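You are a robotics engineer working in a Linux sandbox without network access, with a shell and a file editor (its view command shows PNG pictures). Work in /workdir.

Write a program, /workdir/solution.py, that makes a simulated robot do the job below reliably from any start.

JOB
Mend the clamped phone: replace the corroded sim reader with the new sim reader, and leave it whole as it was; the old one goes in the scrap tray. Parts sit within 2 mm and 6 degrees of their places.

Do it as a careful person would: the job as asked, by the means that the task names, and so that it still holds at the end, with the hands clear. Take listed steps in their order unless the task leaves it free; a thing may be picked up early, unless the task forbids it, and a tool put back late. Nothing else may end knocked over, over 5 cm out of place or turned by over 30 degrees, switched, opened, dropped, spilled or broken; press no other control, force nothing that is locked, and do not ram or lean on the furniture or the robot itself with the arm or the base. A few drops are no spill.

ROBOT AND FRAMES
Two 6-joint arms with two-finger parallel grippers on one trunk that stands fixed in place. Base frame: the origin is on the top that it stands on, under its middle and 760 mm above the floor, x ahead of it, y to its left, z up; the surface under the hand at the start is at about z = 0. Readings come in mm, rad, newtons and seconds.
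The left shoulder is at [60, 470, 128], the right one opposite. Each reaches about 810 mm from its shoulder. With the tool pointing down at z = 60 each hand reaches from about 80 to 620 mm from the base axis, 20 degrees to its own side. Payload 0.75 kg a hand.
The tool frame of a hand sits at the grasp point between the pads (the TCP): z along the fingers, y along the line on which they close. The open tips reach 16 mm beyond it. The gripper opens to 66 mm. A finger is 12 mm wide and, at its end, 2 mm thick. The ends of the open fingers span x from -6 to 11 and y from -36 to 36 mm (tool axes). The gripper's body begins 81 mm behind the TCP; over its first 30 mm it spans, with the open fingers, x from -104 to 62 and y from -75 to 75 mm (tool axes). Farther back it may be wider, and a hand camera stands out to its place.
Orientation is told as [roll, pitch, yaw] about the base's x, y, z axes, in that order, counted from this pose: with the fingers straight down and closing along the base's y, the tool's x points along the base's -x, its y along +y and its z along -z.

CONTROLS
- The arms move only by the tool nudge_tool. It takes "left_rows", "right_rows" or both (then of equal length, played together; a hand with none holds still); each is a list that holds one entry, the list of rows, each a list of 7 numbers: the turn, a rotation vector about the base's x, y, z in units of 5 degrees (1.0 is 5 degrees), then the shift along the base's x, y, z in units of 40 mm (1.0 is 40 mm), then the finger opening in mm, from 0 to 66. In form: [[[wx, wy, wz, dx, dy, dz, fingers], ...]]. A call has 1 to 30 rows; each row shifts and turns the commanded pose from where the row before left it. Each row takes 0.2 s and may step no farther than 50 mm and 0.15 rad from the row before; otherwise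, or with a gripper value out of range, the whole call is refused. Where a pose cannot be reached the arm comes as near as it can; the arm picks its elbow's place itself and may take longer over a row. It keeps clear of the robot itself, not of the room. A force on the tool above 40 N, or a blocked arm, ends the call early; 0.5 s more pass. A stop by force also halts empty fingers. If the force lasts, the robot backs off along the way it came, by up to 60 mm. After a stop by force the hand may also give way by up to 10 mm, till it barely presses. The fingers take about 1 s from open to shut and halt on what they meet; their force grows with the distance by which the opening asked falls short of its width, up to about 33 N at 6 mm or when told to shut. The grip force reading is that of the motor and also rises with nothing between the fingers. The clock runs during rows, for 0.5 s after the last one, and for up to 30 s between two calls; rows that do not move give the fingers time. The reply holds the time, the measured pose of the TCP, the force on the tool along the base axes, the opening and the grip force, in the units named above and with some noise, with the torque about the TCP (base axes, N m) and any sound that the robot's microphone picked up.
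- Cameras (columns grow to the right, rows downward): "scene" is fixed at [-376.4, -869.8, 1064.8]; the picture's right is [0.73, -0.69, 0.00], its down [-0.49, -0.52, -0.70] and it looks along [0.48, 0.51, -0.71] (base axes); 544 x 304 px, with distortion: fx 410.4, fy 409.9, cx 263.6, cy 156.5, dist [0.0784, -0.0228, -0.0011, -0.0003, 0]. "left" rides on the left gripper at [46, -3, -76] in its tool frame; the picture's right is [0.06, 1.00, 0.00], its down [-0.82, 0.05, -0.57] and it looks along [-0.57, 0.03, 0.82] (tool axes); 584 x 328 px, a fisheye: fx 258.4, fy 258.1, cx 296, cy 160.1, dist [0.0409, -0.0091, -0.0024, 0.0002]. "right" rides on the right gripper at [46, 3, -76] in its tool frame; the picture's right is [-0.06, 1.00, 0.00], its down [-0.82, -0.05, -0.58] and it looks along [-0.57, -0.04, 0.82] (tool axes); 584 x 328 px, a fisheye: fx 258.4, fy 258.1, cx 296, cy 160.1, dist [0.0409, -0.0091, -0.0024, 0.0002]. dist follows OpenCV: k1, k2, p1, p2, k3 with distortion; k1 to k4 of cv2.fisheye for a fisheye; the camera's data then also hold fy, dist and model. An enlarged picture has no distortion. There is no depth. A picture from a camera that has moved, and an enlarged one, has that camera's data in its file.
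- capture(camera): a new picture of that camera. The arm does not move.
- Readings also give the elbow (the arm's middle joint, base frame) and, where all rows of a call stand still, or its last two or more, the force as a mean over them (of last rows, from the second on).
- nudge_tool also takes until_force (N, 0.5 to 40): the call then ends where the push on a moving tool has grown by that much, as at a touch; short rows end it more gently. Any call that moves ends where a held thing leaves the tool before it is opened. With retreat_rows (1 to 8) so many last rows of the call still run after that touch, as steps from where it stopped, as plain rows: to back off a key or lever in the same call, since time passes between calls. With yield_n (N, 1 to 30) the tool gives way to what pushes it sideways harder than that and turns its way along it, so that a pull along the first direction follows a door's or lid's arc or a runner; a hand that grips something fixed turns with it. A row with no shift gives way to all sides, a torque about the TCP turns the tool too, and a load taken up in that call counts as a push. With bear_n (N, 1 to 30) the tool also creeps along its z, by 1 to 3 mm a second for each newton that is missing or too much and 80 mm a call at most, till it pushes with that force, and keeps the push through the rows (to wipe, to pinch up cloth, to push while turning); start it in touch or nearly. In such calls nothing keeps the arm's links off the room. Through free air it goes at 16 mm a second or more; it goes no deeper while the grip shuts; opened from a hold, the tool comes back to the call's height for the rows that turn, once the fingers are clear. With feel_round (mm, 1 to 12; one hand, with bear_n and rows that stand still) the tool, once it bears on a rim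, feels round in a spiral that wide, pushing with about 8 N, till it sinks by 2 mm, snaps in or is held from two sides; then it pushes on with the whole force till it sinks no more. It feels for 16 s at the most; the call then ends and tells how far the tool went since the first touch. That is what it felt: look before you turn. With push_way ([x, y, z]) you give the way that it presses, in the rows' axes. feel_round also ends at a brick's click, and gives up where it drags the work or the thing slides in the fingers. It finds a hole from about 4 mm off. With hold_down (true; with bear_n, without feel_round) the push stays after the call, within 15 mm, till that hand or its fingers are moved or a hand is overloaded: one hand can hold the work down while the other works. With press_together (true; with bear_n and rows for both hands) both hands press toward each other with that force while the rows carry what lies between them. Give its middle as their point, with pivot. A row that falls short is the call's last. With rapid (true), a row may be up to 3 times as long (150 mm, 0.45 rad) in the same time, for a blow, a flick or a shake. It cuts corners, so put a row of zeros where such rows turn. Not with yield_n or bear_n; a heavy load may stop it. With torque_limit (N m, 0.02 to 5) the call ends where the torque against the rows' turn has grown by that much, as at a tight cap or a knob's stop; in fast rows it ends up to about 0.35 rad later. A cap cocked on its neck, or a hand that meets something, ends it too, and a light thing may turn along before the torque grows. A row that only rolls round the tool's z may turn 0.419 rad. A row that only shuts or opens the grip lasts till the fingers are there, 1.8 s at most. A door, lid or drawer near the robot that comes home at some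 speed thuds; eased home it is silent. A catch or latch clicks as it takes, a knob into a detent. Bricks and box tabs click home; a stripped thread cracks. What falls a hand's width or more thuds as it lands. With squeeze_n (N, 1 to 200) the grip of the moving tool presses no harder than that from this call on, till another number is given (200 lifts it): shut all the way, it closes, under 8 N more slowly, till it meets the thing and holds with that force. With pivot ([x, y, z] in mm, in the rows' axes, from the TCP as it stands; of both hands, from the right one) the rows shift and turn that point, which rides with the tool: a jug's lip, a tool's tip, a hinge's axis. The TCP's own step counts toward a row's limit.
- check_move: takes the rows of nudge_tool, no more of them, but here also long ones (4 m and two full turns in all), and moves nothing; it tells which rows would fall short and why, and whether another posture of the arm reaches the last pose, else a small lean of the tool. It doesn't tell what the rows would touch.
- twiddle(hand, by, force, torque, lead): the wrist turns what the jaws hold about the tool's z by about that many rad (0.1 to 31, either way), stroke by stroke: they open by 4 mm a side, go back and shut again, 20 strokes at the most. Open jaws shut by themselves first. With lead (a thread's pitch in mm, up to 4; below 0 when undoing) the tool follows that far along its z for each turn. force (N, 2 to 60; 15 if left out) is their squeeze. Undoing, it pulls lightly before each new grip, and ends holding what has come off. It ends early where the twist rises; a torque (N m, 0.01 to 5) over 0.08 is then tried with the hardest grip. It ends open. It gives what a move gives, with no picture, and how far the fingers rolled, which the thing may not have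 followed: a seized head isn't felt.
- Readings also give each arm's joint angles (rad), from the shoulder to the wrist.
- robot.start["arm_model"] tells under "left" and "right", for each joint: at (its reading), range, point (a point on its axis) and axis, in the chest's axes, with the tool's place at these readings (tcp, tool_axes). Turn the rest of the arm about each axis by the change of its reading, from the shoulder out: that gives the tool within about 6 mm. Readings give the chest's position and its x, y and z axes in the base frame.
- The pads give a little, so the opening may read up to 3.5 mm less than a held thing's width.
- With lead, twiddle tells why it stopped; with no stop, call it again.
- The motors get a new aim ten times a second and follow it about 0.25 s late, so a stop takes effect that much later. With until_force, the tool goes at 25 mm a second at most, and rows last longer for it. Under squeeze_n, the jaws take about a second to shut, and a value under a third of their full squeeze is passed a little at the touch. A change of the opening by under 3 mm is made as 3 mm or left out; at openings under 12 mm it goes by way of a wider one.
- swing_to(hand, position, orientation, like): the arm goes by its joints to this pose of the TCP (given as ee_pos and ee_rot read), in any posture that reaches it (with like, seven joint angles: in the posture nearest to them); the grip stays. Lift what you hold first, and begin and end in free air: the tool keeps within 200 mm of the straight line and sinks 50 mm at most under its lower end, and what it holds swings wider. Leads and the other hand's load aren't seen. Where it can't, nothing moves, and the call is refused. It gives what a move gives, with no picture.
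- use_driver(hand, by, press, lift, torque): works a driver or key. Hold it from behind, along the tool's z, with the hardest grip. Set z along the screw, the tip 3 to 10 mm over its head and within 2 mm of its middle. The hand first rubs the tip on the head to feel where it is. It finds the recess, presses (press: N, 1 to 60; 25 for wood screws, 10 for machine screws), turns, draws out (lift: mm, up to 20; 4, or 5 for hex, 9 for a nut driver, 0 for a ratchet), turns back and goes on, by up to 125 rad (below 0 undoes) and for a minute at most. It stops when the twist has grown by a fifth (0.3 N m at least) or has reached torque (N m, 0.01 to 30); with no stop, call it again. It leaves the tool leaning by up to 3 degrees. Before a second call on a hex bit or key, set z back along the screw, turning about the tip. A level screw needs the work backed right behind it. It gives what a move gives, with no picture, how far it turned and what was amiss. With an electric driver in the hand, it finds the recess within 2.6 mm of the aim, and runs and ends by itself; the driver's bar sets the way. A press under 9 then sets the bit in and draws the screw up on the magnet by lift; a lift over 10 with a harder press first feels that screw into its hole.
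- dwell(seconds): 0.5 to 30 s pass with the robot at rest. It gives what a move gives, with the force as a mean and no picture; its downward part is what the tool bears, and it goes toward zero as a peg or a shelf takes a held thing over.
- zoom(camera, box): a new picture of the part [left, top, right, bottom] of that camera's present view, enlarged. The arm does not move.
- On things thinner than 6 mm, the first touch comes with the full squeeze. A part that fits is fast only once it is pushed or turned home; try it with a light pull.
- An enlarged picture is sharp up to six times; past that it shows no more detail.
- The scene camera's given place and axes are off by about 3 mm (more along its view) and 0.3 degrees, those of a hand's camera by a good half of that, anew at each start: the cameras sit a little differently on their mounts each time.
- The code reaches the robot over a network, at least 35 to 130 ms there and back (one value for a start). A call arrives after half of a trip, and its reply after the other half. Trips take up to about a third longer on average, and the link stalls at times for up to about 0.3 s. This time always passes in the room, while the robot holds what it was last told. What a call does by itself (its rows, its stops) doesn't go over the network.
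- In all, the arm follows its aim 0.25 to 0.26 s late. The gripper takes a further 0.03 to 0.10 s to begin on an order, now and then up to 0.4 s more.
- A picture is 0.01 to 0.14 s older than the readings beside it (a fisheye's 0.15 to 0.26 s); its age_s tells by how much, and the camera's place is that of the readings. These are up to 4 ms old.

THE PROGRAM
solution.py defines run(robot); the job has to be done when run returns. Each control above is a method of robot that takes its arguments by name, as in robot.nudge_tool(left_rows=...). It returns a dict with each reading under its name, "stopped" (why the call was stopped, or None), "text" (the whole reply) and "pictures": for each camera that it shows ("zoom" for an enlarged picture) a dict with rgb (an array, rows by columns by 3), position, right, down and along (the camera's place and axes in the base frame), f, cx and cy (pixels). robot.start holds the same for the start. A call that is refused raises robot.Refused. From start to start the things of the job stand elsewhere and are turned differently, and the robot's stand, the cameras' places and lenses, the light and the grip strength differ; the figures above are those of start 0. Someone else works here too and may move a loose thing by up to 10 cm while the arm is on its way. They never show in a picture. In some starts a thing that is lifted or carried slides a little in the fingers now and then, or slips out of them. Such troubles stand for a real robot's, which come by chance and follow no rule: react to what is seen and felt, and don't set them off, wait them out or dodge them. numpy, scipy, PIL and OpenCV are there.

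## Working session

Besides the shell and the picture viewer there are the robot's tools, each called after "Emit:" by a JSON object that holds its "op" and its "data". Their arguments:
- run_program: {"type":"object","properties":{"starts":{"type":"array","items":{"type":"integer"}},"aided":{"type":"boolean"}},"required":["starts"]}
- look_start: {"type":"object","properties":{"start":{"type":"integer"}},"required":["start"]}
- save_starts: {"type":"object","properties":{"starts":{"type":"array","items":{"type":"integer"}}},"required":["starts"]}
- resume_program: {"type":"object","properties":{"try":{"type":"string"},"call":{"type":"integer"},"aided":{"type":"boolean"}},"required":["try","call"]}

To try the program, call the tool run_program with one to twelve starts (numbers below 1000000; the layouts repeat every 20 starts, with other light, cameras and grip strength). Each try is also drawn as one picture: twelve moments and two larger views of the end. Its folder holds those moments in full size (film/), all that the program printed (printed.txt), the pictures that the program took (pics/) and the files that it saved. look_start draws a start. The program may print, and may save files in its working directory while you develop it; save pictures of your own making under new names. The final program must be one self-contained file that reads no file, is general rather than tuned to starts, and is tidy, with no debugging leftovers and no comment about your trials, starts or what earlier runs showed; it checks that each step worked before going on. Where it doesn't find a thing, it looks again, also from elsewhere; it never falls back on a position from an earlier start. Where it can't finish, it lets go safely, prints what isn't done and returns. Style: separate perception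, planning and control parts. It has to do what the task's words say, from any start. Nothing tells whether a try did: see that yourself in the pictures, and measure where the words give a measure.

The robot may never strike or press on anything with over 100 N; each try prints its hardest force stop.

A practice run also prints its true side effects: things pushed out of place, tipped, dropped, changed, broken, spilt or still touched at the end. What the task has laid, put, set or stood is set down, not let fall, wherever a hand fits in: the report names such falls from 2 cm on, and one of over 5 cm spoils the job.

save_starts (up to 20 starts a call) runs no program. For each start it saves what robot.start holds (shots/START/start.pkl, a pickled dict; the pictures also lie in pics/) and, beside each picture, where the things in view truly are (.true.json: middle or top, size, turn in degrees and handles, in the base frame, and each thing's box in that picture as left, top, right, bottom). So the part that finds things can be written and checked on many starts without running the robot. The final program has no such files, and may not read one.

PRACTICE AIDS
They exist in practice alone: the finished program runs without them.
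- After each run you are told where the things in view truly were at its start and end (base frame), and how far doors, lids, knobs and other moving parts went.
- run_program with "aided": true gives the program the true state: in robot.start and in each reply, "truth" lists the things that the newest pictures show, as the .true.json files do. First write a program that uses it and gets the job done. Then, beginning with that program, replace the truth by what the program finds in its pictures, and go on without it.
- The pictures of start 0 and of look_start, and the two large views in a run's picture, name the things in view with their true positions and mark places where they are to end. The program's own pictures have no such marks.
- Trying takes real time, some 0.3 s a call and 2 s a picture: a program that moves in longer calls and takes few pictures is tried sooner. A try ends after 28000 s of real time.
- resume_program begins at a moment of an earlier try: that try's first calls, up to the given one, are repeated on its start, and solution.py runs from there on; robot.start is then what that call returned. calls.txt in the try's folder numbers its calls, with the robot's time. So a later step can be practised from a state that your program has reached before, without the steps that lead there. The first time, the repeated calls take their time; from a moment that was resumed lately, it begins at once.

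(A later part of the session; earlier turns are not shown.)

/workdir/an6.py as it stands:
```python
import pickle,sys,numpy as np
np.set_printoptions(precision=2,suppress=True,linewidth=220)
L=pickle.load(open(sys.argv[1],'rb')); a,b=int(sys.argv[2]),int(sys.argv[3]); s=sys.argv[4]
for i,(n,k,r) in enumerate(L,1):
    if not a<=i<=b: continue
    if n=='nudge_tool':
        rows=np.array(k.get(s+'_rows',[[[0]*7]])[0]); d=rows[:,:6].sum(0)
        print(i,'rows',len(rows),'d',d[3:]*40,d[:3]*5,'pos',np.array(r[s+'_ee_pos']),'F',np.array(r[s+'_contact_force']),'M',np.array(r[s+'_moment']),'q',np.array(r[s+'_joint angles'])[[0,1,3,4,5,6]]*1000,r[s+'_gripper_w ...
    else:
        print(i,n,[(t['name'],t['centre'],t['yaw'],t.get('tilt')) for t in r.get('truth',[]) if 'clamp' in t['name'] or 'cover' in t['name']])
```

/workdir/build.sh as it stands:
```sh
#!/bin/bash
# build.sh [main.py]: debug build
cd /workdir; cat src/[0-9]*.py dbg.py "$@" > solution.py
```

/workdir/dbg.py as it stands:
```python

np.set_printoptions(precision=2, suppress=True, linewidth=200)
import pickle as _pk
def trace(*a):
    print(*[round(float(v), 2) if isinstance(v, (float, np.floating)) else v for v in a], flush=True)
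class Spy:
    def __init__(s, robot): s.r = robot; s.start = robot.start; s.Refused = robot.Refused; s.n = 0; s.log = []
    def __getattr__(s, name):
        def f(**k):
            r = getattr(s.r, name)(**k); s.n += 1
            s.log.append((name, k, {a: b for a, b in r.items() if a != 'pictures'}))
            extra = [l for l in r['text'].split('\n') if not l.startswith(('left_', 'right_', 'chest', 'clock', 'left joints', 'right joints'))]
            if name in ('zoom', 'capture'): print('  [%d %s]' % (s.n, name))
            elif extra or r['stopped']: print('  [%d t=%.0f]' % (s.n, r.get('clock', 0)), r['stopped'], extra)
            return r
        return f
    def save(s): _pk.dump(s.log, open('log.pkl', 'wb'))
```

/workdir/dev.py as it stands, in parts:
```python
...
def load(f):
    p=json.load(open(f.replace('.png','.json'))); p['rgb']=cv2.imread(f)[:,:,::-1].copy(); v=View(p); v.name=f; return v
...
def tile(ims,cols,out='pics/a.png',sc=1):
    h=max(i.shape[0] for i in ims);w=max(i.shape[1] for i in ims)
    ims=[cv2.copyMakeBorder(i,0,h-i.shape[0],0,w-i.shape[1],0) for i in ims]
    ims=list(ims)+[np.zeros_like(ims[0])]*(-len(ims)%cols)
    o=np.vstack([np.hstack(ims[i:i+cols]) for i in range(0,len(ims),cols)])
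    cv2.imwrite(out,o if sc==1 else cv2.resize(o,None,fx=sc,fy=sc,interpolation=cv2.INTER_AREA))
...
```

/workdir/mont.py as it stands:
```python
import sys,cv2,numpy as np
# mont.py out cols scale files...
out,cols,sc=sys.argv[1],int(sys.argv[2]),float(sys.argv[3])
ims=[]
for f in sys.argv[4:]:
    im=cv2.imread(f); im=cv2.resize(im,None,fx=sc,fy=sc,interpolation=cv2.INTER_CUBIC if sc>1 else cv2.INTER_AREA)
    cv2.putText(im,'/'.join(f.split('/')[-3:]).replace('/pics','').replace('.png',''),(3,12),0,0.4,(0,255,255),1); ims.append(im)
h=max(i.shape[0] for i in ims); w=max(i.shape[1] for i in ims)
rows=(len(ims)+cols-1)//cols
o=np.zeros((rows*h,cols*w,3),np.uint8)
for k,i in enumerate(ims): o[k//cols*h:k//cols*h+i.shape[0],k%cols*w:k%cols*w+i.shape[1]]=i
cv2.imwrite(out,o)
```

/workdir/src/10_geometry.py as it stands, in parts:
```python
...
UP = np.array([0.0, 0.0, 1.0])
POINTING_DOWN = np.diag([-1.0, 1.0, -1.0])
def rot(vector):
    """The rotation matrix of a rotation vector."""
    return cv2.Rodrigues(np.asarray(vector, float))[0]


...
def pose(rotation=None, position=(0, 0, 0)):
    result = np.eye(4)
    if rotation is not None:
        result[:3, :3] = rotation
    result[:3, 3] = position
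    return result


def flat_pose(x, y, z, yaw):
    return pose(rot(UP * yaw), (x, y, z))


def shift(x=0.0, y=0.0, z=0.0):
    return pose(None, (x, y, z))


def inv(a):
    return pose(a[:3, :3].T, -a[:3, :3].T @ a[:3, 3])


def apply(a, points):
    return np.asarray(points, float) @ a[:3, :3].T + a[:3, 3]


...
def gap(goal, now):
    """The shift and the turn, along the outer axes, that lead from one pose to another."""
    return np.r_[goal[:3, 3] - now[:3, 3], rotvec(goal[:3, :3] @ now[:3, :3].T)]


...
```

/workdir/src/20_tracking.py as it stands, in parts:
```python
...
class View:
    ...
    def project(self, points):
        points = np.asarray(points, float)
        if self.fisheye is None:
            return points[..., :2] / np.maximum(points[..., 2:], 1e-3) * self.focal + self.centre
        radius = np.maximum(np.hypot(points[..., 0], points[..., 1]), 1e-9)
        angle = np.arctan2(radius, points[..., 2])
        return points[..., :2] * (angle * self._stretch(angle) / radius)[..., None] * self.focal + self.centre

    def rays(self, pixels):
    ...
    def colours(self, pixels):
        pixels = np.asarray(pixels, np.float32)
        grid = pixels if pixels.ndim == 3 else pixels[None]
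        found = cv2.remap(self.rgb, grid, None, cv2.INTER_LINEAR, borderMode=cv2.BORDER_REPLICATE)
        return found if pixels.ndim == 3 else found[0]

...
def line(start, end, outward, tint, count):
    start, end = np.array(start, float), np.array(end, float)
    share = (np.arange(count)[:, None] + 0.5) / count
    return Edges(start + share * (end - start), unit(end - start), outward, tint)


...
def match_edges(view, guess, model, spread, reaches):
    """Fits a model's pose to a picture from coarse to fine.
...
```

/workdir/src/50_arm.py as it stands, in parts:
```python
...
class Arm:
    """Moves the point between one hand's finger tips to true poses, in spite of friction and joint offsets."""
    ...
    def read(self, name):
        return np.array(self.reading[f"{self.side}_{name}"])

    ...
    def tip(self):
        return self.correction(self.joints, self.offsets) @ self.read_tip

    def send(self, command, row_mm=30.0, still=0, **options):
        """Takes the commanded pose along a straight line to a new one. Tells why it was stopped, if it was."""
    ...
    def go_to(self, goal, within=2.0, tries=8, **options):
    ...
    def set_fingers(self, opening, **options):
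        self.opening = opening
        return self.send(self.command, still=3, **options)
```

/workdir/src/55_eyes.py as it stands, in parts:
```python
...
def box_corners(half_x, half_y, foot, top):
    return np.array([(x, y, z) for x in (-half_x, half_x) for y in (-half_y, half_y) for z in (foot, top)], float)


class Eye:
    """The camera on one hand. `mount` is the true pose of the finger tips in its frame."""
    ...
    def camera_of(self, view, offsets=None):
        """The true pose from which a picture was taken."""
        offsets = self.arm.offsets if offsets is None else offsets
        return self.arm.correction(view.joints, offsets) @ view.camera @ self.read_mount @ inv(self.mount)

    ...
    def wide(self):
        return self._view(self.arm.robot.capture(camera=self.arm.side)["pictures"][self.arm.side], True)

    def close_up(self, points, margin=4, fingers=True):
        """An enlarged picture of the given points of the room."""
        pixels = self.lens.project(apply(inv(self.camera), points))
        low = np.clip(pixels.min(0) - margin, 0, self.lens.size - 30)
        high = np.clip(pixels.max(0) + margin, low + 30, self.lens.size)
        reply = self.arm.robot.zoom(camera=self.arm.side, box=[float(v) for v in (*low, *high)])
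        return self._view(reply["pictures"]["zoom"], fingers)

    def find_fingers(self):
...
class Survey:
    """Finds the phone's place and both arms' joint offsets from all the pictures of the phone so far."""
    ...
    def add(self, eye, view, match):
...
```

Emit:
{"op": "run_program", "data": {"starts": [0]}}

```text
start 0: the program ran to its end; ended at 48 s after 33 calls; force stops 0; side effects: none; picture: runs/009_start0/film.png
truly, at the start (base frame, mm): clamped keypad phone middle [293.0, 10.0, 19.0], turned -90.0 degrees; new sim reader middle [295.0, 170.0, 18.0], turned -90.0 degrees; battery cover middle [293.0, 10.0, 32.0], turned -90.0 degrees; scrap tray top [278.0, -187.0, 17.0], turned -97.0 degrees; scrap tray middle [278.0, -187.0, 21.0], turned -97.0 degrees; opening card middle [380.0, -34.0, 4.0], turned -20.0 degrees; glue remover middle [454.0, -174.0, 28.0], turned 9.0 degrees; toothbrush middle [446.0, -91.0, 12.0], turned -4.0 degrees; precision screwdriver middle [440.0, -108.0, 12.0], turned -3.0 degrees; right mouse button middle [380.0, -263.0, 37.0], slid to -0.0 (shut 0.0, open 1.0); scroll wheel middle [379.0, -276.0, 41.0], turned to 0.0 degrees (shut 0.0, open 360.0); computer mouse middle [355.0, -277.0, 32.0], turned 4.0 degrees; left mouse button middle [382.0, -289.0, 37.0], slid to -0.0 (shut 0.0, open 1.0); slim screwdriver middle [486.0, -129.0, 4.0], turned 0.0 degrees; spare part pad middle [295.0, 170.0, 10.0], turned -90.0 degrees; tweezer leg middle [413.0, 24.0, 7.0], turned to -0.0 degrees (shut 0.0, open 5.0)
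truly, at the end (base frame, mm): clamped keypad phone middle [293.0, 10.0, 19.0], turned -90.0 degrees; new sim reader middle [295.0, 170.0, 18.0], turned -90.0 degrees; battery cover middle [293.0, 10.0, 32.0], turned -90.0 degrees; scrap tray top [278.0, -187.0, 17.0], turned -97.0 degrees; spare part pad middle [295.0, 170.0, 10.0], turned -90.0 degrees; hot air hose middle [352.0, 360.0, 27.0]; opening card middle [380.0, -34.0, 4.0], turned -20.0 degrees; tweezer leg middle [413.0, 24.0, 7.0], turned to -0.0 degrees (shut 0.0, open 5.0); tweezers middle [409.0, 18.0, 7.0], turned -159.0 degrees; silicone work mat middle [400.0, 100.0, 4.0], turned -90.0 degrees; magnet pin middle [422.0, 97.0, 16.0], turned -86.0 degrees; magnet pin middle [459.0, 71.0, 16.0], turned -86.0 degrees; toothbrush middle [446.0, -91.0, 12.0], turned -4.0 degrees; scrap tray middle [278.0, -187.0, 21.0], turned -97.0 degrees; small bracket middle [477.0, 271.0, 4.0], turned -98.0 degrees; wide tooth comb middle [407.0, 387.0, 4.0], turned -33.0 degrees
truly, parts that move: right mouse button slides from 0 (shut) to 1 (open) mm: -0 at the start, -0 to -0 on the way, -0 at the end; scroll wheel turns from 0 (shut) to 360 (open) degrees: 0 at the start, 0 to 0 on the way, 0 at the end; left mouse button slides from 0 (shut) to 1 (open) mm: -0 at the start, -0 to -0 on the way, -0 at the end; tweezer leg turns from 0 (shut) to 5 (open) degrees: -0 at the start, -0 to -0 on the way, -0 at the end; case lid turns from 0 (shut) to 150 (open) degrees: -0 at the start, -0 to -0 on the way, -0 at the end; air knob turns from 0 (shut) to 270 (open) degrees: 135 at the start, 135 to 135 on the way, 135 at the end; heat knob turns from 0 (shut) to 270 (open) degrees: 85 at the start, 85 to 85 on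 the way, 85 at the end
7.06 24.82 -0.1 ] [  3.5 -16.   -4.    1.5  -1.5  -2. ]
   go left [ 49.39   7.88 -18.21] [-1.25 -0.79  1.75] [  3.5 -16.   -4.    1.5  -1.5   2. ]
   go left [-18.59 -28.83  31.16] [-6.13 -4.45 -6.96] [-3.5 16.  -4.  -1.5 -1.5  2. ]
   go left [ -7.65 -13.46   8.63] [-3.65 -1.66 -4.32] [  3.5  -10.41   4.    -1.5    1.5    2.  ]
   go left [ -7.41 -12.55  10.16] [-2.66 -2.1  -4.07] [-3.5 16.   4.  -1.5  1.5  2. ]
   go left [ -6.39 -11.99  10.94] [-2.79 -1.62 -3.49] [-2.43  8.77  3.02 -1.5   1.5   2.  ]
   go left [-3.69 -8.2  10.45] [-2.76 -1.62 -2.4 ] [ 1.48 10.55 -4.   -1.5   1.5   2.  ]
  [23 zoom]
front 66 [[0.4241, 0.2989, 0.8549, 383.3744], [0.7455, 0.4207, -0.5169, 137.3113], [-0.5141, 0.8566, -0.0444, 250.233], [0.0, 0.0, 0.0, 1.0]]
  [25 zoom]
front 0 [[0.4236, 0.2981, 0.8554, 383.3809], [0.7482, 0.4173, -0.5159, 137.4383], [-0.5107, 0.8585, -0.0462, 250.1175], [0.0, 0.0, 0.0, 1.0]]
   go left [-251.8   -84.54 -201.93] [  0.74  91.76 -34.62] [-3.5 16.  -4.   1.5  1.5 -2. ]
   go left [  -6.34   80.06 -147.45] [39.3  33.08  1.52] [  3.5 -16.    4.    1.5   1.5  -2. ]
   go left [ 21.88  22.67 -51.51] [25.99 -8.95 11.25] [-3.5 16.  -4.   1.5  1.5 -2. ]
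   go left [ 25.67 -15.9   16.69] [-12.27   0.69  10.68] [ 3.5 16.  -4.  -1.5 -1.5  2. ]
   go left [-12.43   0.39  -7.27] [-2.17  1.71 -3.23] [ -3.5 -16.   -4.    1.5  -1.5   2. ]
   go right [-1.73 -1.46 20.68] [ 1.6  -1.21  0.36] [-3.5 16.  -4.  -1.5  1.5 -2. ]
   go right [ 1.43 -0.89  0.47] [ 0.4  -0.17 -0.34] [  0.38 -16.     4.    -1.39  -1.5    0.79]
  [33 t=0] None ['left hand would fall short: row 9, 10, 11, 12, 13, 14, 15, 16, 17, 18, 19, 20, 21, 22, 23, 24, 25 (row 9: the arm would meet the other arm; short by 4.0 mm and 0.0 rad; no clear posture reaches the last pose from here; it does with the tool turned by [-0.384, 0.349, -0.017] rad about the base axes)']
left hand would fall short: row 9, 10, 11, 12, 13, 14, 15, 16, 17, 18, 19, 20, 21, 22, 23, 24, 25 (row 9: the arm would meet the other arm; short by 4.0 mm and 0.0 rad; no clear posture reaches the last pose from here; it does with the tool turned by [-0.384, 0.349, -0.017] rad about the base axes)
{'stopped': None, 'left hand would fall short': 'row 9, 10, 11, 12, 13, 14, 15, 16, 17, 18, 19, 20, 21, 22, 23, 24, 25 (row 9: the arm would meet the other arm; short by 4.0 mm and 0.0 rad; no clear posture reaches the last pose from here; it does with the tool turned by [-0.384, 0.349, -0.017] rad about the base axes)', 'pictures': {}}
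```

```bash
cd /workdir && cat runs/009_start0/printed.txt | cut -c1-200 | head -40; python3 mont.py pics/a.png 2 1.2 runs/009_start0/pics/*zoom.png
```

```text
   go right [ 1.06  1.63 -6.07] [-1.03  0.51 -0.23] [  3.5 -16.    4.    1.5  -1.5   2. ]
  [2 t=5] None ['left hand out of reach, approached as far as the arm can: row 12 (row 12: joint 6 at its end (1 is at the shoulder); short by 2.0 mm and 0.052 rad)']
   go left [ 8.68 -3.69 -3.55] [-1.77 -3.55  0.72] [  3.5 -16.    4.   -1.5  -1.5   2. ]
  [3 t=6] None ['left hand out of reach, approached as far as the arm can: row 1 (row 1: joint 6 at its end (1 is at the shoulder); short by 19.0 mm and 0.035 rad)']
   go left [ 7.7  -3.58 -1.37] [-2.11 -3.17  0.4 ] [-3.5 16.   4.  -1.5  1.5  2. ]
  [4 t=7] None ['left hand out of reach, approached as far as the arm can: row 1 (row 1: joint 6 at its end (1 is at the shoulder); short by 8.0 mm and 0.07 rad)']
   go left [ 8.19 -2.87 -0.51] [-1.84 -3.2   0.36] [-3.5 16.   4.  -1.5  1.5  2. ]
  [5 t=8] None ['left hand out of reach, approached as far as the arm can: row 1 (row 1: joint 6 at its end (1 is at the shoulder); short by 8.0 mm and 0.087 rad)']
   go left [ 9.49 -1.27 -0.11] [-1.84 -3.2   0.36] [-3.5 16.   4.  -1.5  1.5  2. ]
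  [6 t=8] None ['left hand out of reach, approached as far as the arm can: row 1 (row 1: joint 6 at its end (1 is at the shoulder); short by 10.0 mm and 0.087 rad)']
   go left [10.66  0.03 -1.28] [-1.99 -2.72  0.9 ] [-3.5 16.   4.  -1.5  1.5  2. ]
  [7 t=9] None ['left hand out of reach, approached as far as the arm can: row 1 (row 1: joint 6 at its end (1 is at the shoulder); short by 10.0 mm and 0.087 rad)']
   go left [11.14  0.61 -1.17] [-1.98 -2.81  0.81] [-3.5 16.   4.  -1.5  1.5  2. ]
  [8 t=10] None ['left hand out of reach, approached as far as the arm can: row 1 (row 1: joint 6 at its end (1 is at the shoulder); short by 11.0 mm and 0.105 rad)']
   go left [11.34  0.29 -0.22] [-2.07 -2.93  0.74] [-3.5 16.   4.  -1.5  1.5  2. ]
  [9 t=11] None ['left hand out of reach, approached as far as the arm can: row 1 (row 1: joint 6 at its end (1 is at the shoulder); short by 14.0 mm and 0.122 rad)']
   go left [12.93  2.06  0.55] [-2.17 -3.21  1.11] [-3.5 16.   4.  -1.5  1.5  2. ]
  [11 zoom]
side 66 [[-0.35, 0.4508, 0.8211, 366.8374], [-0.4083, 0.7155, -0.5669, 127.4965], [-0.8431, -0.5337, -0.0664, 259.6652], [0.0, 0.0, 0.0, 1.0]]
  [13 zoom]
side 0 [[-0.3506, 0.4505, 0.8211, 366.6345], [-0.4089, 0.7151, -0.567, 127.4931], [-0.8425, -0.5345, -0.0665, 259.5657], [0.0, 0.0, 0.0, 1.0]]
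   go left [24.9   4.69 -4.67] [33.72 24.04  8.51] [-3.5 16.  -4.  -1.5  1.5 -2. ]
   go left [ -1.09 -38.36 -25.74] [-7.06 24.82 -0.1 ] [  3.5 -16.   -4.    1.5  -1.5  -2. ]
   go left [ 49.39   7.88 -18.21] [-1.25 -0.79  1.75] [  3.5 -16.   -4.    1.5  -1.5   2. ]
   go left [-18.59 -28.83  31.16] [-6.13 -4.45 -6.96] [-3.5 16.  -4.  -1.5 -1.5  2. ]
   go left [ -7.65 -13.46   8.63] [-3.65 -1.66 -4.32] [  3.5  -10.41   4.    -1.5    1.5    2.  ]
   go left [ -7.41 -12.55  10.16] [-2.66 -2.1  -4.07] [-3.5 16.   4.  -1.5  1.5  2. ]
   go left [ -6.39 -11.99  10.94] [-2.79 -1.62 -3.49] [-2.43  8.77  3.02 -1.5   1.5   2.  ]
   go left [-3.69 -8.2  10.45] [-2.76 -1.62 -2.4 ] [ 1.48 10.55 -4.   -1.5   1.5   2.  ]
  [23 zoom]
front 66 [[0.4241, 0.2989, 0.8549, 383.3744], [0.7455, 0.4207, -0.5169, 137.3113], [-0.5141, 0.8566, -0.0444, 250.233], [0.0, 0.0, 0.0, 1.0]]
  [25 zoom]
front 0 [[0.4236, 0.2981, 0.8554, 383.3809], [0.7482, 0.4173, -0.5159, 137.4383], [-0.5107, 0.8585, -0.0462, 250.1175], [0.0, 0.0, 0.0, 1.0]]
   go left [-251.8   -84.54 -201.93] [  0.74  91.76 -34.62] [-3.5 16.  -4.   1.5  1.5 -2. ]
   go left [  -6.34   80.06 -147.45] [39.3  33.08  1.52] [  3.5 -16.    4.    1.5   1.5  -2. ]
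   go left [ 21.88  22.67 -51.51] [25.99 -8.95 11.25] [-3.5 16.  -4.   1.5  1.5 -2. ]
   go left [ 25.67 -15.9   16.69] [-12.27   0.69  10.68] [ 3.5 16.  -4.  -1.5 -1.5  2. ]
   go left [-12.43   0.39  -7.27] [-2.17  1.71 -3.23] [ -3.5 -16.   -4.    1.5  -1.5   2. ]
   go right [-1.73 -1.46 20.68] [ 1.6  -1.21  0.36] [-3.5 16.  -4.  -1.5  1.5 -2. ]
   go right [ 1.43 -0.89  0.47] [ 0.4  -0.17 -0.34] [  0.38 -16.     4.    -1.39  -1.5    0.79]
```

View /workdir/pics/a.png

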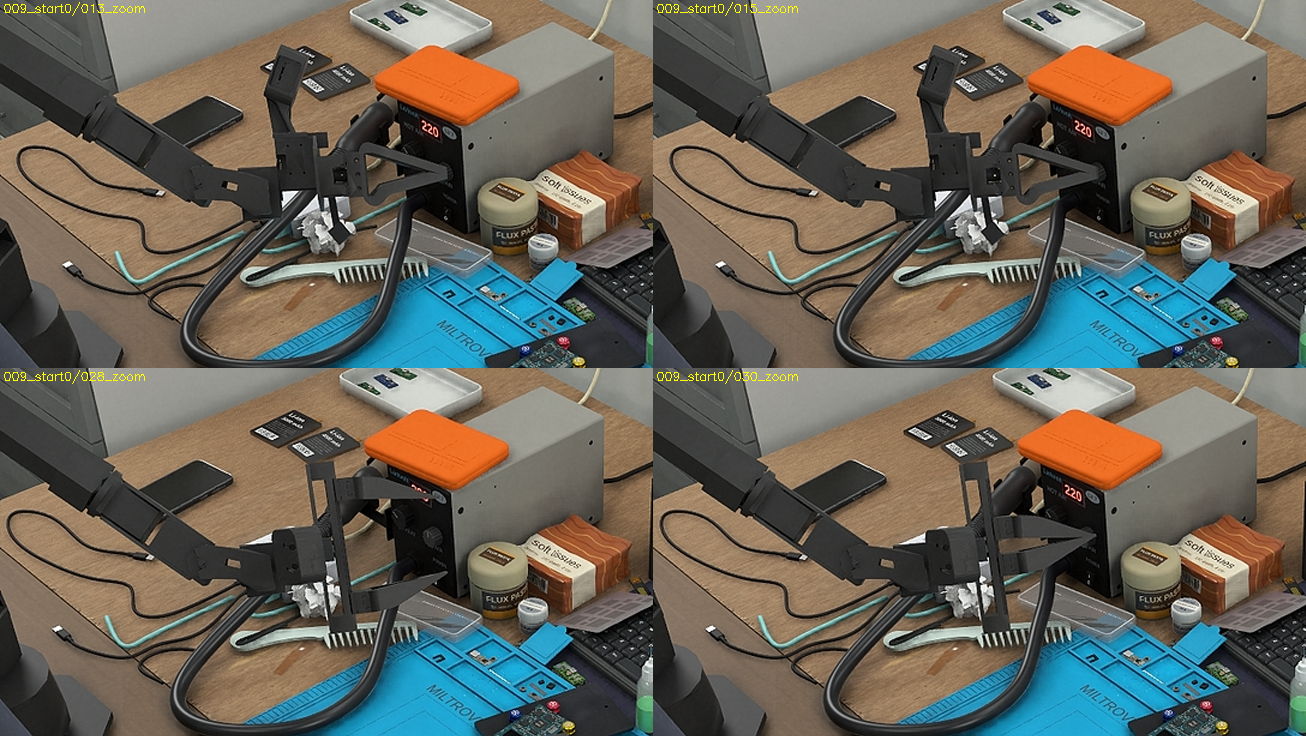

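```bash
cd /workdir && cat > an7.py <<'E'
from dev import *
ims=[]
for f,T,ax in (('013',[[-0.35, 0.4508, 0.8211, 366.8374], [-0.4083, 0.7155, -0.5669, 127.4965], [-0.8431, -0.5337, -0.0664, 259.6652], [0.0, 0.0, 0.0, 1.0]],0),('028',[[0.4241, 0.2989, 0.8549, 383.3744], [0.7455, 0.4207, -0.5169, 137.3113], [-0.5141, 0.8566, -0.0444, 250.233], [0.0, 0.0, 0.0, 1.0]],1)):
    v=load('runs/009_start0/pics/%s_zoom.png'%f); T=np.array(T)
    a,z=np.meshgrid(np.arange(-130,110,.4),np.arange(-330,30,.4),indexing='ij'); P=np.zeros(a.shape+(3,)); P[...,ax]=a; P[...,2]=z
    im=v.colours(v.project(apply(inv(v.camera)@T,P))); im=(255*(im/255)**.6).astype(np.uint8)[:,:,::-1].copy()
    for k in range(-120,110,20): cv2.line(im,(0,int((k+130)/.4)),(900,int((k+130)/.4)),(0,255,255) if k==0 else (0,160,0),1); cv2.putText(im,str(k),(0,int((k+130)/.4)),0,.4,(0,0,255))
    for k in range(-320,30,20): cv2.line(im,(int((k+330)/.4),0),(int((k+330)/.4),600),(0,255,255) if k==0 else (0,160,0),1); cv2.putText(im,str(k),(int((k+330)/.4),10),0,.4,(0,0,255))
    ims.append(im)
tile(ims,2)
E
python3 an7.py
```

```text
(no output)
```

View /workdir/pics/a.png

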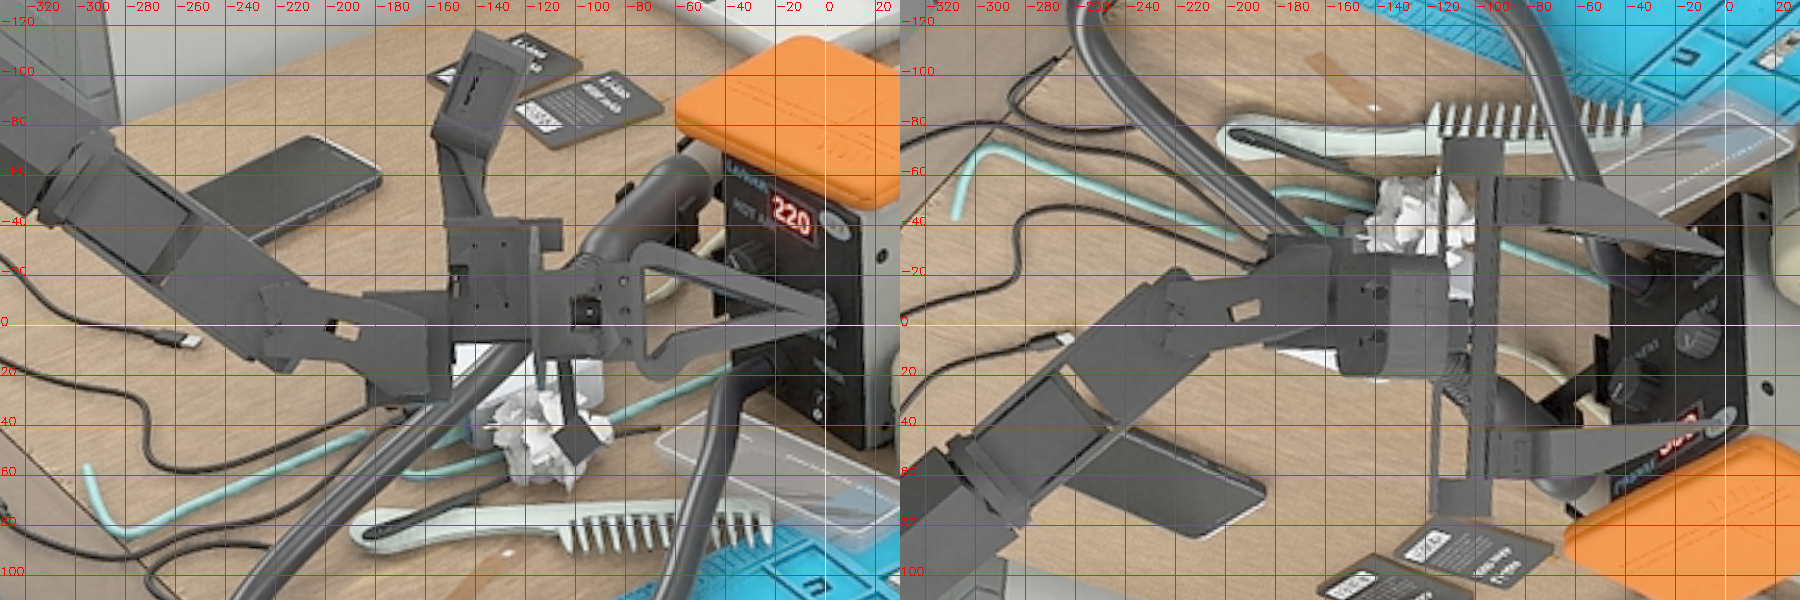

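```bash
cd /workdir
sed -i '/^        travel = /d' src/50_arm.py
cat > xl.py <<'E'
def grip_pose(part,z,turn=0.0,lean=0.0,x=0.0,y=0.0):
    return part@shift(x,y,z)@pose(rot(UP*turn)@POINTING_DOWN)@pose(rot([0,lean,0]))
def truth(r,keys=('cover','batt','sim','clamp')):
    for t in r.get('truth',[]):
        if any(k in t['name'] for k in keys): print('   TRUTH',t['name'],t.get('centre'),t.get('size'),t.get('yaw'),t.get('tilt'),t.get('foot_top_z'))
def setup(robot):
    arms={s:Arm(robot,s) for s in('left','right')}; eyes={s:Eye(a) for s,a in arms.items()}
    return arms,eyes,Survey()
def look_phone(eye,sv,guess,model,reaches=(30,30,20,12,8,6,4,3)):
    v=eye.close_up(apply(guess,box_corners(80,39,10,38)),margin=8)
    m=match_edges(v,inv(eye.camera_of(v))@guess,model,[20,20,20,.1,.1,.1],reaches)
    seen=eye.camera_of(v)@m.pose
    trace('phone',m.agreeing,m.share,gap(seen,guess)[:3],np.degrees(gap(seen,guess)[3:]))
    if m.share>.7: sv.add(eye,v,m); trace('  survey',sv.place,np.degrees(eye.arm.offsets))
    return v,m
def coarse(E):
    v=E.wide(); c=v.rgb; m=((c[...,0]-c[...,1])>0.5*c[...,0])&((c[...,0]-c[...,2])>0.5*c[...,0])&(c[...,1]<c[...,2]+0.15*c[...,0])&(c[...,0]>70)
    n,lab,st,_=cv2.connectedComponentsWithStats(m.astype(np.uint8)); k=1+st[1:,4].argmax()
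    ys,xs=np.nonzero(lab==k); C=E.camera_of(v); d=v.rays(np.c_[xs,ys])@C[:3,:3].T; W=C[:3,3]+d*((35-C[2,3])/d[:,2:])
    (cx,cy),(w,h),a=cv2.minAreaRect(W[:,:2].astype(np.float32)); a=np.radians(a+(90 if h>w else 0))
    if np.sin(a)>0: a+=np.pi
    return flat_pose(cx,cy,0,a)
def pull(R,n=8):
    z0=R.tip[2,3]
    for i in range(n):
        R.send(shift(0,0,4)@R.command,still=2); trace('pull',R.tip[:3,3],R.read('contact_force'),R.read('gripper_width'),R.reading['left_contact_force'])
        if R.tip[2,3]>z0+14: break
E
cat > exp.py <<'E'
def run(robot):
    robot=Spy(robot); arms,eyes,sv=setup(robot); R=arms['right']; E=eyes['right']; L=arms['left']; EL=eyes['left']
    PH=flat_pose(293,10,0,-np.pi/2)
    R.go_to(grip_pose(PH,150,x=160),within=20)
    L.go_to(grip_pose(PH,130,x=-45,lean=-.2),within=10,still=2); EL.find_fingers()
    look_phone(EL,sv,coarse(EL),closed_phone_edges)
    L.go_to(grip_pose(sv.phone,60,x=-60,lean=-.75),within=4,still=2); look_phone(EL,sv,sv.phone,closed_phone_edges,(20,12,8,6,4,3))
    L.opening=59
    L.go_to(grip_pose(sv.phone,40,x=-42,lean=-.75),within=2,still=2); look_phone(EL,sv,sv.phone,closed_phone_edges,(12,8,6,4,3))
    L.go_to(grip_pose(sv.phone,20,x=-42,lean=-.75),within=2,row_mm=8)
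    L.send(L.command,still=8,bear_n=15,push_way=[0,0,-1],hold_down=True); print(L.reading['text']); trace('hold',L.tip[:3,3])
    R.go_to(grip_pose(sv.phone,110,x=100),within=10,still=2); E.find_fingers(); E.wide()
    R.go_to(grip_pose(sv.phone,60,x=50),within=10,still=2)
    look_phone(E,sv,coarse(E) if 0 else sv.phone,closed_phone_edges,(40,40,30,20,12,8,6,4,3))
    r=robot.check_move(right_rows=[[[0,0,0,0,0,-.7,66]]+[[0,0,0,0,.1,0,66]]*20]); print(r['text'])
    R.go_to(grip_pose(sv.phone,48,x=12),within=2,still=2); look_phone(E,sv,sv.phone,closed_phone_edges,(20,12,8,6,4,3))
    R.go_to(grip_pose(sv.phone,29,x=12),within=1.2,row_mm=6)
    R.set_fingers(0); trace('grip',R.read('gripper_width'),R.read('finger_force'),R.tip[:3,3],R.read('contact_force'))
    robot.zoom(camera='scene',box=[190,110,310,200])
    pull(R,14); E.wide(); truth(robot.log[-1][2]); EL.wide()
    R.go_to(grip_pose(sv.phone,60,x=12),within=5); E.wide(); truth(robot.log[-1][2])
    robot.save()
E
./build.sh xl.py exp.py
```

```text
(no output)
```

Emit:
{"op": "run_program", "data": {"starts": [0], "aided": true}}

```text
start 0: the program ran to its end; ended at 39 s after 40 calls; force stops 0; side effects: kp phone is still touched; kp cover is still touched; picture: runs/010_start0/film.png
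truly, at the start (base frame, mm): clamped keypad phone middle [293.0, 10.0, 19.0], turned -90.0 degrees; new sim reader middle [295.0, 170.0, 18.0], turned -90.0 degrees; battery cover middle [293.0, 10.0, 32.0], turned -90.0 degrees; scrap tray top [278.0, -187.0, 17.0], turned -97.0 degrees; scrap tray middle [278.0, -187.0, 21.0], turned -97.0 degrees; opening card middle [380.0, -34.0, 4.0], turned -20.0 degrees; glue remover middle [454.0, -174.0, 28.0], turned 9.0 degrees; toothbrush middle [446.0, -91.0, 12.0], turned -4.0 degrees; precision screwdriver middle [440.0, -108.0, 12.0], turned -3.0 degrees; right mouse button middle [380.0, -263.0, 37.0], slid to -0.0 (shut 0.0, open 1.0); scroll wheel middle [379.0, -276.0, 41.0], turned to 0.0 degrees (shut 0.0, open 360.0); computer mouse middle [355.0, -277.0, 32.0], turned 4.0 degrees; left mouse button middle [382.0, -289.0, 37.0], slid to -0.0 (shut 0.0, open 1.0); slim screwdriver middle [486.0, -129.0, 4.0], turned 0.0 degrees; spare part pad middle [295.0, 170.0, 10.0], turned -90.0 degrees; tweezer leg middle [413.0, 24.0, 7.0], turned to -0.0 degrees (shut 0.0, open 5.0)
truly, at the end (base frame, mm): clamped keypad phone middle [293.0, 8.0, 19.0], turned -90.0 degrees; keypad phone battery middle [293.0, 1.0, 33.0], turned -90.0 degrees; battery cover middle [288.0, 13.0, 66.0], turned -90.0 degrees; scrap tray top [278.0, -187.0, 17.0], turned -97.0 degrees; spare part pad middle [295.0, 169.0, 9.0], turned -90.0 degrees; silicone work mat middle [400.0, 99.0, 4.0], turned -90.0 degrees; tweezer leg middle [414.0, 23.0, 7.0], turned to -0.0 degrees (shut 0.0, open 5.0); opening card middle [381.0, -35.0, 4.0], turned -20.0 degrees; tweezers middle [409.0, 17.0, 7.0], turned -159.0 degrees; magnet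 pin middle [422.0, 96.0, 16.0], turned -85.0 degrees; magnet pin middle [459.0, 70.0, 16.0], turned -85.0 degrees; phone mainboard middle [461.0, 97.0, 16.0], turned -85.0 degrees; toothbrush middle [446.0, -92.0, 12.0], turned -4.0 degrees; scrap tray middle [278.0, -187.0, 21.0], turned -97.0 degrees; magnet pin middle [488.0, 72.0, 16.0], turned -85.0 degrees; board holder plate middle [487.0, 93.0, 9.0], turned -104.0 degrees
truly, parts that move: right mouse button slides from 0 (shut) to 1 (open) mm: -0 at the start, -0 to -0 on the way, -0 at the end; scroll wheel turns from 0 (shut) to 360 (open) degrees: 0 at the start, 0 to 0 on the way, 0 at the end; left mouse button slides from 0 (shut) to 1 (open) mm: -0 at the start, -0 to -0 on the way, -0 at the end; tweezer leg turns from 0 (shut) to 5 (open) degrees: -0 at the start, -0 to -0 on the way, -0 at the end
finger_force: 1.3
left_joint angles: [0.873, 0.319, 0.0, 2.084, 1.443, 0.41, -1.918]
left_elbow: [157.0, 354.2, 394.0]
right_ee_pos: [292.1, -154.7, 169.1]
right_ee_rot: [0.003, 0.003, -1.566]
right_contact_force: [3.2, 3.6, 0.3]
right_mean force: [3.32, 4.06, 0.03]
right_moment: [-0.07, 0.03, 0.03]
right_gripper_width: 65.9
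right_finger_force: 0.0
right_joint angles: [0.937, 0.119, 0.0, 1.618, 0.0, 1.4, 2.501]
right_elbow: [116.0, -394.0, 418.9]
left joints allow a turn about the tool's z of: [1.047, -4.887]
chest position: [0.1, -0.1, 127.9]
chest axes: [[1.0, 0.0, 0.0001], [0.0, 1.0, 0.0], [-0.0001, 0.0, 1.0]]
hold [293.56  48.79  18.82]
   go right [3.03 4.43 7.76] [ 0.99 -0.78  0.47] [ 3.5  16.   -4.   -0.82 -1.5   2.  ]
  [19 zoom]
fingers right [-3.38 -0.45  2.29  0.   -0.   -0.  ] 0.99
  [20 capture]
   go right [ 0.76 -1.96  0.8 ] [-0.    0.11 -0.51] [ 3.5  16.   -4.    0.41 -1.5   2.  ]
  [22 zoom]
phone 46 0.26 [-0.04  5.68 13.66] [ 4.29  9.9  -3.32]
  [23 t=0] None ['every row is in reach']
every row is in reach
   go right [-0.43  0.92 -0.4 ] [0. 0. 0.] [ 3.5 16.  -4.   1.5  1.5  2. ]
  [25 zoom]
phone 84 0.36 [ 0.64 -9.33 -9.71] [ 2.09 -1.72  2.65]
   go right [-1.2  -0.44 -2.59] [ 0.12 -0.11  0.06] [ 3.5  16.    4.   -0.27 -1.5   2.  ]
   go right [-0.51  0.16  0.71] [ 0.12 -0.11  0.18] [ 3.5  -0.18  1.69 -1.5   1.5   0.39]
grip 47.5 33.3 [294.47  -1.93  28.19] [5.3 5.9 0.7]
  [29 zoom]
pull [294.47  -2.03  28.19] [ 7.7 11.3 -2.4] 47.5 [-3.2, 7.0, 16.9]
pull [294.09  -2.26  28.18] [ 5.  8. -9.] 47.5 [-2.5, 5.6, 16.3]
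  [32 t=33] None ['heard: pop']
pull [293.21  -2.98  32.26] [ 3.4  1.8 -7.3] 47.5 [-1.7, 5.8, 16.5]
pull [293.48  -3.09  34.15] [ 4.8  3.7 -9.2] 47.5 [-1.1, 4.2, 16.0]
pull [293.98  -2.92  36.65] [ 4.8  6.5 -9.3] 47.5 [-3.2, 6.3, 17.0]
pull [293.38  -2.36  41.74] [ 2.6  3.  -6.5] 47.5 [-3.1, 5.0, 16.6]
pull [292.02  -2.84  45.92] [ 0.1  0.9 -5.6] 47.5 [-2.9, 5.8, 17.6]
  [37 capture]
   TRUTH clamped keypad phone [293.0, 8.0, 19.0] [156.0, 74.0, 33.0] -91.0 0 [3.0, 36.0]
   TRUTH new sim reader [295.0, 169.0, 18.0] [20.0, 16.0, 5.0] -90.0 0 [16.0, 21.0]
   TRUTH battery cover [291.0, 8.0, 48.0] [112.0, 48.0, 13.0] -91.0 6 [35.0, 60.0]
  [38 capture]
   go right [ 1.19 -1.55 -3.62] [-0.28 -0.06  0.  ] [  1.74 -16.     3.63  -1.5   -1.5   -2.  ]
  [40 capture]
   TRUTH clamped keypad phone [293.0, 8.0, 19.0] [156.0, 74.0, 33.0] -90.0 0 [3.0, 36.0]
   TRUTH battery cover [288.0, 13.0, 66.0] [112.0, 48.0, 13.0] -90.0 5 [54.0, 77.0]
```

```bash
cd /workdir && head -c 2600 runs/010_start0/printed.txt; ls runs/010_start0/pics/*.png | tr '\n' ' '; python3 mont.py pics/a.png 4 .8 runs/010_start0/pics/0[0-9][1-9]*zoom.png runs/010_start0/pics/0[1-9]0*zoom.png runs/010_start0/pics/0[1-9]*{right,left}.png; python3 an6.py runs/010_start0/log.pkl 12 18 left
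```

```text
   go right [-0.31 -0.1  -2.6 ] [-0.    0.11 -0.33] [  3.28 -16.     4.     1.5   -1.5    2.  ]
   go left [ 2.53 -2.62  5.57] [-0.63 -0.79 -0.12] [ 3.5 16.   4.   1.5 -1.5 -2. ]
  [3 zoom]
fingers left [-1.93  1.7  -1.76  0.    0.   -0.  ] 0.97
  [4 capture]
  [5 zoom]
phone 288 1.0 [ 0.94 -2.62  1.92] [-2.21 -0.84  0.03]
  survey [286.34  11.53  -1.56] [-0.   -0.19  0.01 -0.54  2.49  0.2 ]
   go left [-3.8  -2.14 -6.42] [-0.35  0.95 -0.26] [ -3.5 -16.    4.    1.5  -1.5  -2. ]
   go left [ 0.33 -0.44  4.67] [-0.91 -0.24 -0.14] [ 2.22 16.   -4.    1.5   1.5   2.  ]
   go left [ 0.45  0.3  -4.09] [ 0.01  0.54 -0.03] [-3.5  -6.   -0.23  1.5   1.5  -2.  ]
   go left [ 0.52  0.65 -0.19] [0.08 0.08 0.23] [-3.5  16.   -4.    1.5   1.48 -2.  ]
  [10 zoom]
phone 214 0.82 [ 2.79  0.52 -0.03] [-0.06 -0.02  0.42]
  survey [289.11  12.31  -1.55] [-0.   -0.18 -0.11 -0.97  2.55  0.8 ]
   go left [ 4.95 -5.05  4.78] [-0.75 -0.81 -0.01] [ 3.5 16.  -4.   1.5 -1.5 -2. ]
   go left [-0.2   0.79 -1.33] [0.09 0.69 0.12] [ 3.5   0.45  0.04  1.5  -1.5  -0.02]
  [13 zoom]
phone 211 0.82 [0.19 0.07 0.48] [0.   0.02 0.1 ]
  survey [289.76  11.82  -1.54] [-0.   -0.06 -0.26 -1.01  2.53  0.87]
   go left [-2.25  1.32 -2.81] [-0.06  0.62  0.09] [-3.5 16.   4.   1.5  1.5 -2. ]
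   go left [-1.82  1.09 -0.76] [ 0.09  0.2  -0.32] [-0.12 14.95  4.   -1.5   1.5   2.  ]
   go left [-1.16 -0.07 -0.2 ] [-0.1  -0.35 -0.22] [-2.38 -0.4   4.    1.5   1.34 -2.  ]
clock: 20.3
left_ee_pos: [300.9, 60.3, 30.0]
left_ee_rot: [0.031, -0.779, -1.517]
left_contact_force: [-2.9, 6.9, 17.2]
left_mean force: [-2.29, 5.3, 13.27]
left_still pressing with: 15
left_moment: [0.06, 0.47, -0.22]
left_gripper_width: 59.4
left_finger_force: 1.3
left_joint angles: [0.873, 0.319, 0.0, 2.084, 1.443, 0.41, -1.918]
left_elbow: [157.0, 354.2, 394.0]
right_ee_pos: [292.1, -154.7, 169.1]
right_ee_rot: [0.003, 0.003, -1.566]
right_contact_force: [3.2, 3.6, 0.3]
right_mean force: [3.32, 4.06, 0.03]
right_moment: [-0.07, 0.03, 0.03]
right_gripper_width: 65.9
right_finger_force: 0.0
right_joint angles: [0.937, 0.119, 0.0, 1.618, 0.0, 1.4, 2.501]
right_elbow: [116.0, -394.0, 418.9]
left joints allow a turn about the tool's z of: [1.047, -4.887]
chest position: [0.1, -0.1, 127.9]
chest axes: [[1.0, 0.0, 0.0001], [0.0, 1.0, 0.0], [-0.0001, 0.0, 1.0]]
hold [293.56  48.79  18.82]
   go right [3.03 4.43 7.76] [ 0.99 -0.78  0.47] [ 3.5  16.   -4.   -0.82 -1.5   2.  ]
  [19 zoom]
fingers right [-3.38 -0.45  2.29  0.   -0.   -0.  ] 0.99
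  [20 capture]
   go right [ 0.76 -1.96  0.8 ] [-0.    0.11 -0.51] [ 3.5  16.   -4.    0.41 -1.5   2runs/010_start0/pics/000_left.png runs/010_start0/pics/000_right.png runs/010_start0/pics/000_scene.png runs/010_start0/pics/004_zoom.png runs/010_start0/pics/005_left.png runs/010_start0/pics/006_zoom.png runs/010_start0/pics/012_zoom.png runs/010_start0/pics/015_zoom.png runs/010_start0/pics/022_zoom.png runs/010_start0/pics/023_right.png runs/010_start0/pics/026_zoom.png runs/010_start0/pics/029_zoom.png runs/010_start0/pics/034_zoom.png runs/010_start0/pics/043_right.png runs/010_start0/pics/044_left.png runs/010_start0/pics/046_right.png 12 rows 3 d [ 5.16 -5.52 12.54] [-1.27 -1.9   0.04] pos [296.3  62.1  54.3] F [ 1.   0.2 -1.9] M [ 0.02  0.14 -0.23] q [  885.   250.  2068.  1189.   421. -1670.] 59.0 
13 zoom [('clamped keypad phone', [293.0, 10.0, 19.0], -90.0, 0), ('battery cover', [293.0, 10.0, 32.0], -90.0, 0)]
14 rows 4 d [  1.36   6.08 -31.32] [1.37 1.3  0.54] pos [298.4  62.4  35.3] F [ 0.6 -0.3  3.2] M [-0.05  0.12 -0.21] q [  881.   297.  2073.  1290.   403. -1785.] 59.0 
15 rows 1 d [-3.27  0.62 -2.82] [ 0.15  0.65 -0.07] pos [298.   62.8  33.1] F [ 2.  -0.8  2.6] M [ 0.02  0.07 -0.14] q [  880.   302.  2077.  1309.   403. -1794.] 59.0 
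16 rows 1 d [0.66 0.63 6.19] [-0.61 -0.33 -0.31] pos [297.5  63.8  32.6] F [ 1.7 -3.2 -2.2] M [ 0.02 -0.16  0.26] q [  878.   302.  2077.  1297.   412. -1782.] 59.0 
17 rows 9 d [0. 0. 0.] [0. 0. 0.] pos [300.9  60.3  30. ] F [-2.9  6.9 17.2] M [ 0.06  0.47 -0.22] q [  873.   319.  2084.  1443.   410. -1918.] 59.4 
18 rows 1 d [0 0 0] [0 0 0] pos [300.9  60.2  30. ] F [-2.7  5.7 16.1] M [-0.04  0.42 -0.26] q [  873.   319.  2084.  1447.   410. -1920.] 59.4 [ WARN:0@0.110] global loadsave.cpp:275 findDecoder imread_('runs/010_start0/pics/0[1-9]0*zoom.png'): can't open/read file: check file path/integrity
Traceback (most recent call last):
  File "/workdir/mont.py", line 6, in <module>
    im=cv2.imread(f); im=cv2.resize(im,None,fx=sc,fy=sc,interpolation=cv2.INTER_CUBIC if sc>1 else cv2.INTER_AREA)
                         ~~~~~~~~~~^^^^^^^^^^^^^^^^^^^^^^^^^^^^^^^^^^^^^^^^^^^^^^^^^^^^^^^^^^^^^^^^^^^^^^^^^^^^^^^
cv2.error: OpenCV(4.12.0) /io/opencv/modules/imgproc/src/resize.cpp:4208: error: (-215:Assertion failed) !ssize.empty() in function 'resize'
```

View /workdir/pics/a.png

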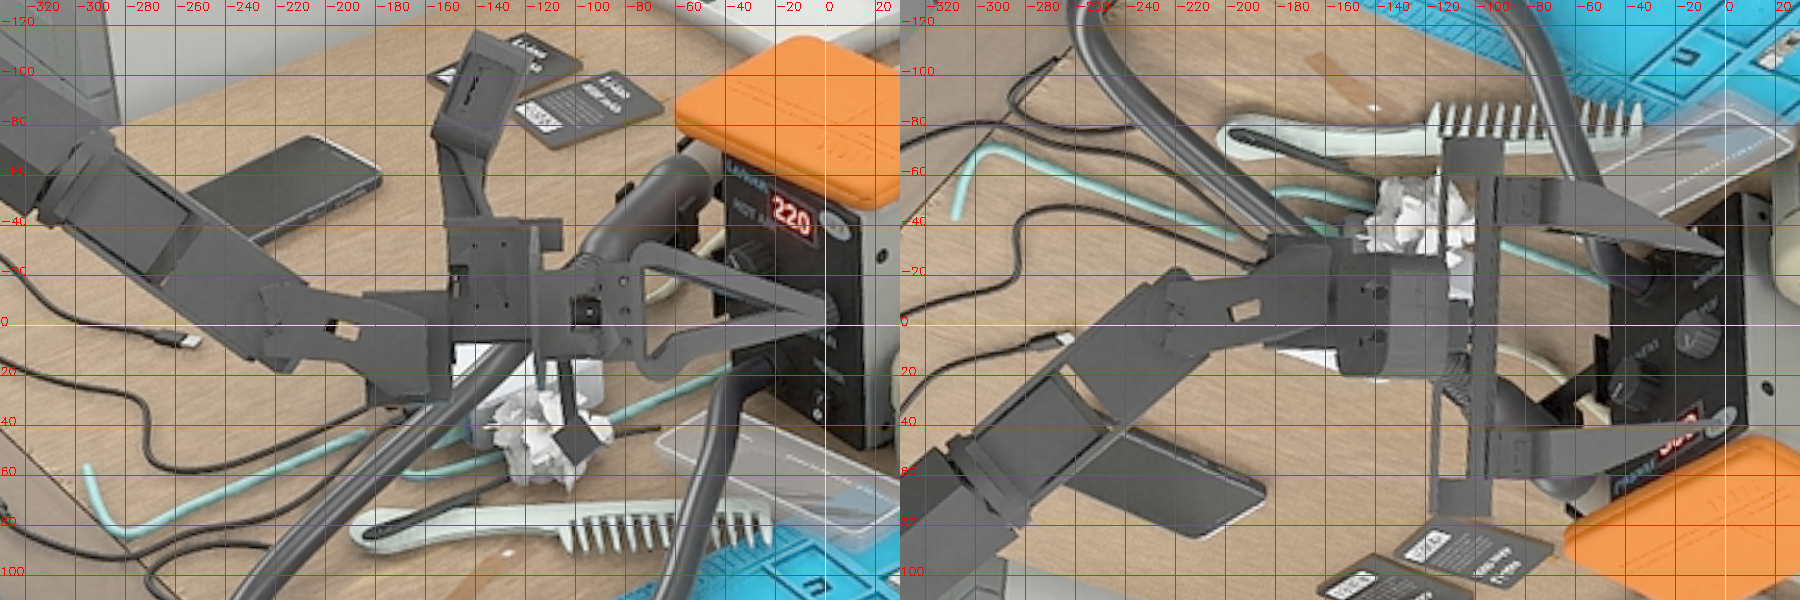

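```bash
cd /workdir && cd runs/010_start0/pics && python3 ../../../mont.py ../../../pics/a.png 3 1 012_zoom.png 015_zoom.png 026_zoom.png 029_zoom.png 034_zoom.png 023_right.png 043_right.png 044_left.png 046_right.png
```

```text
(no output)
```

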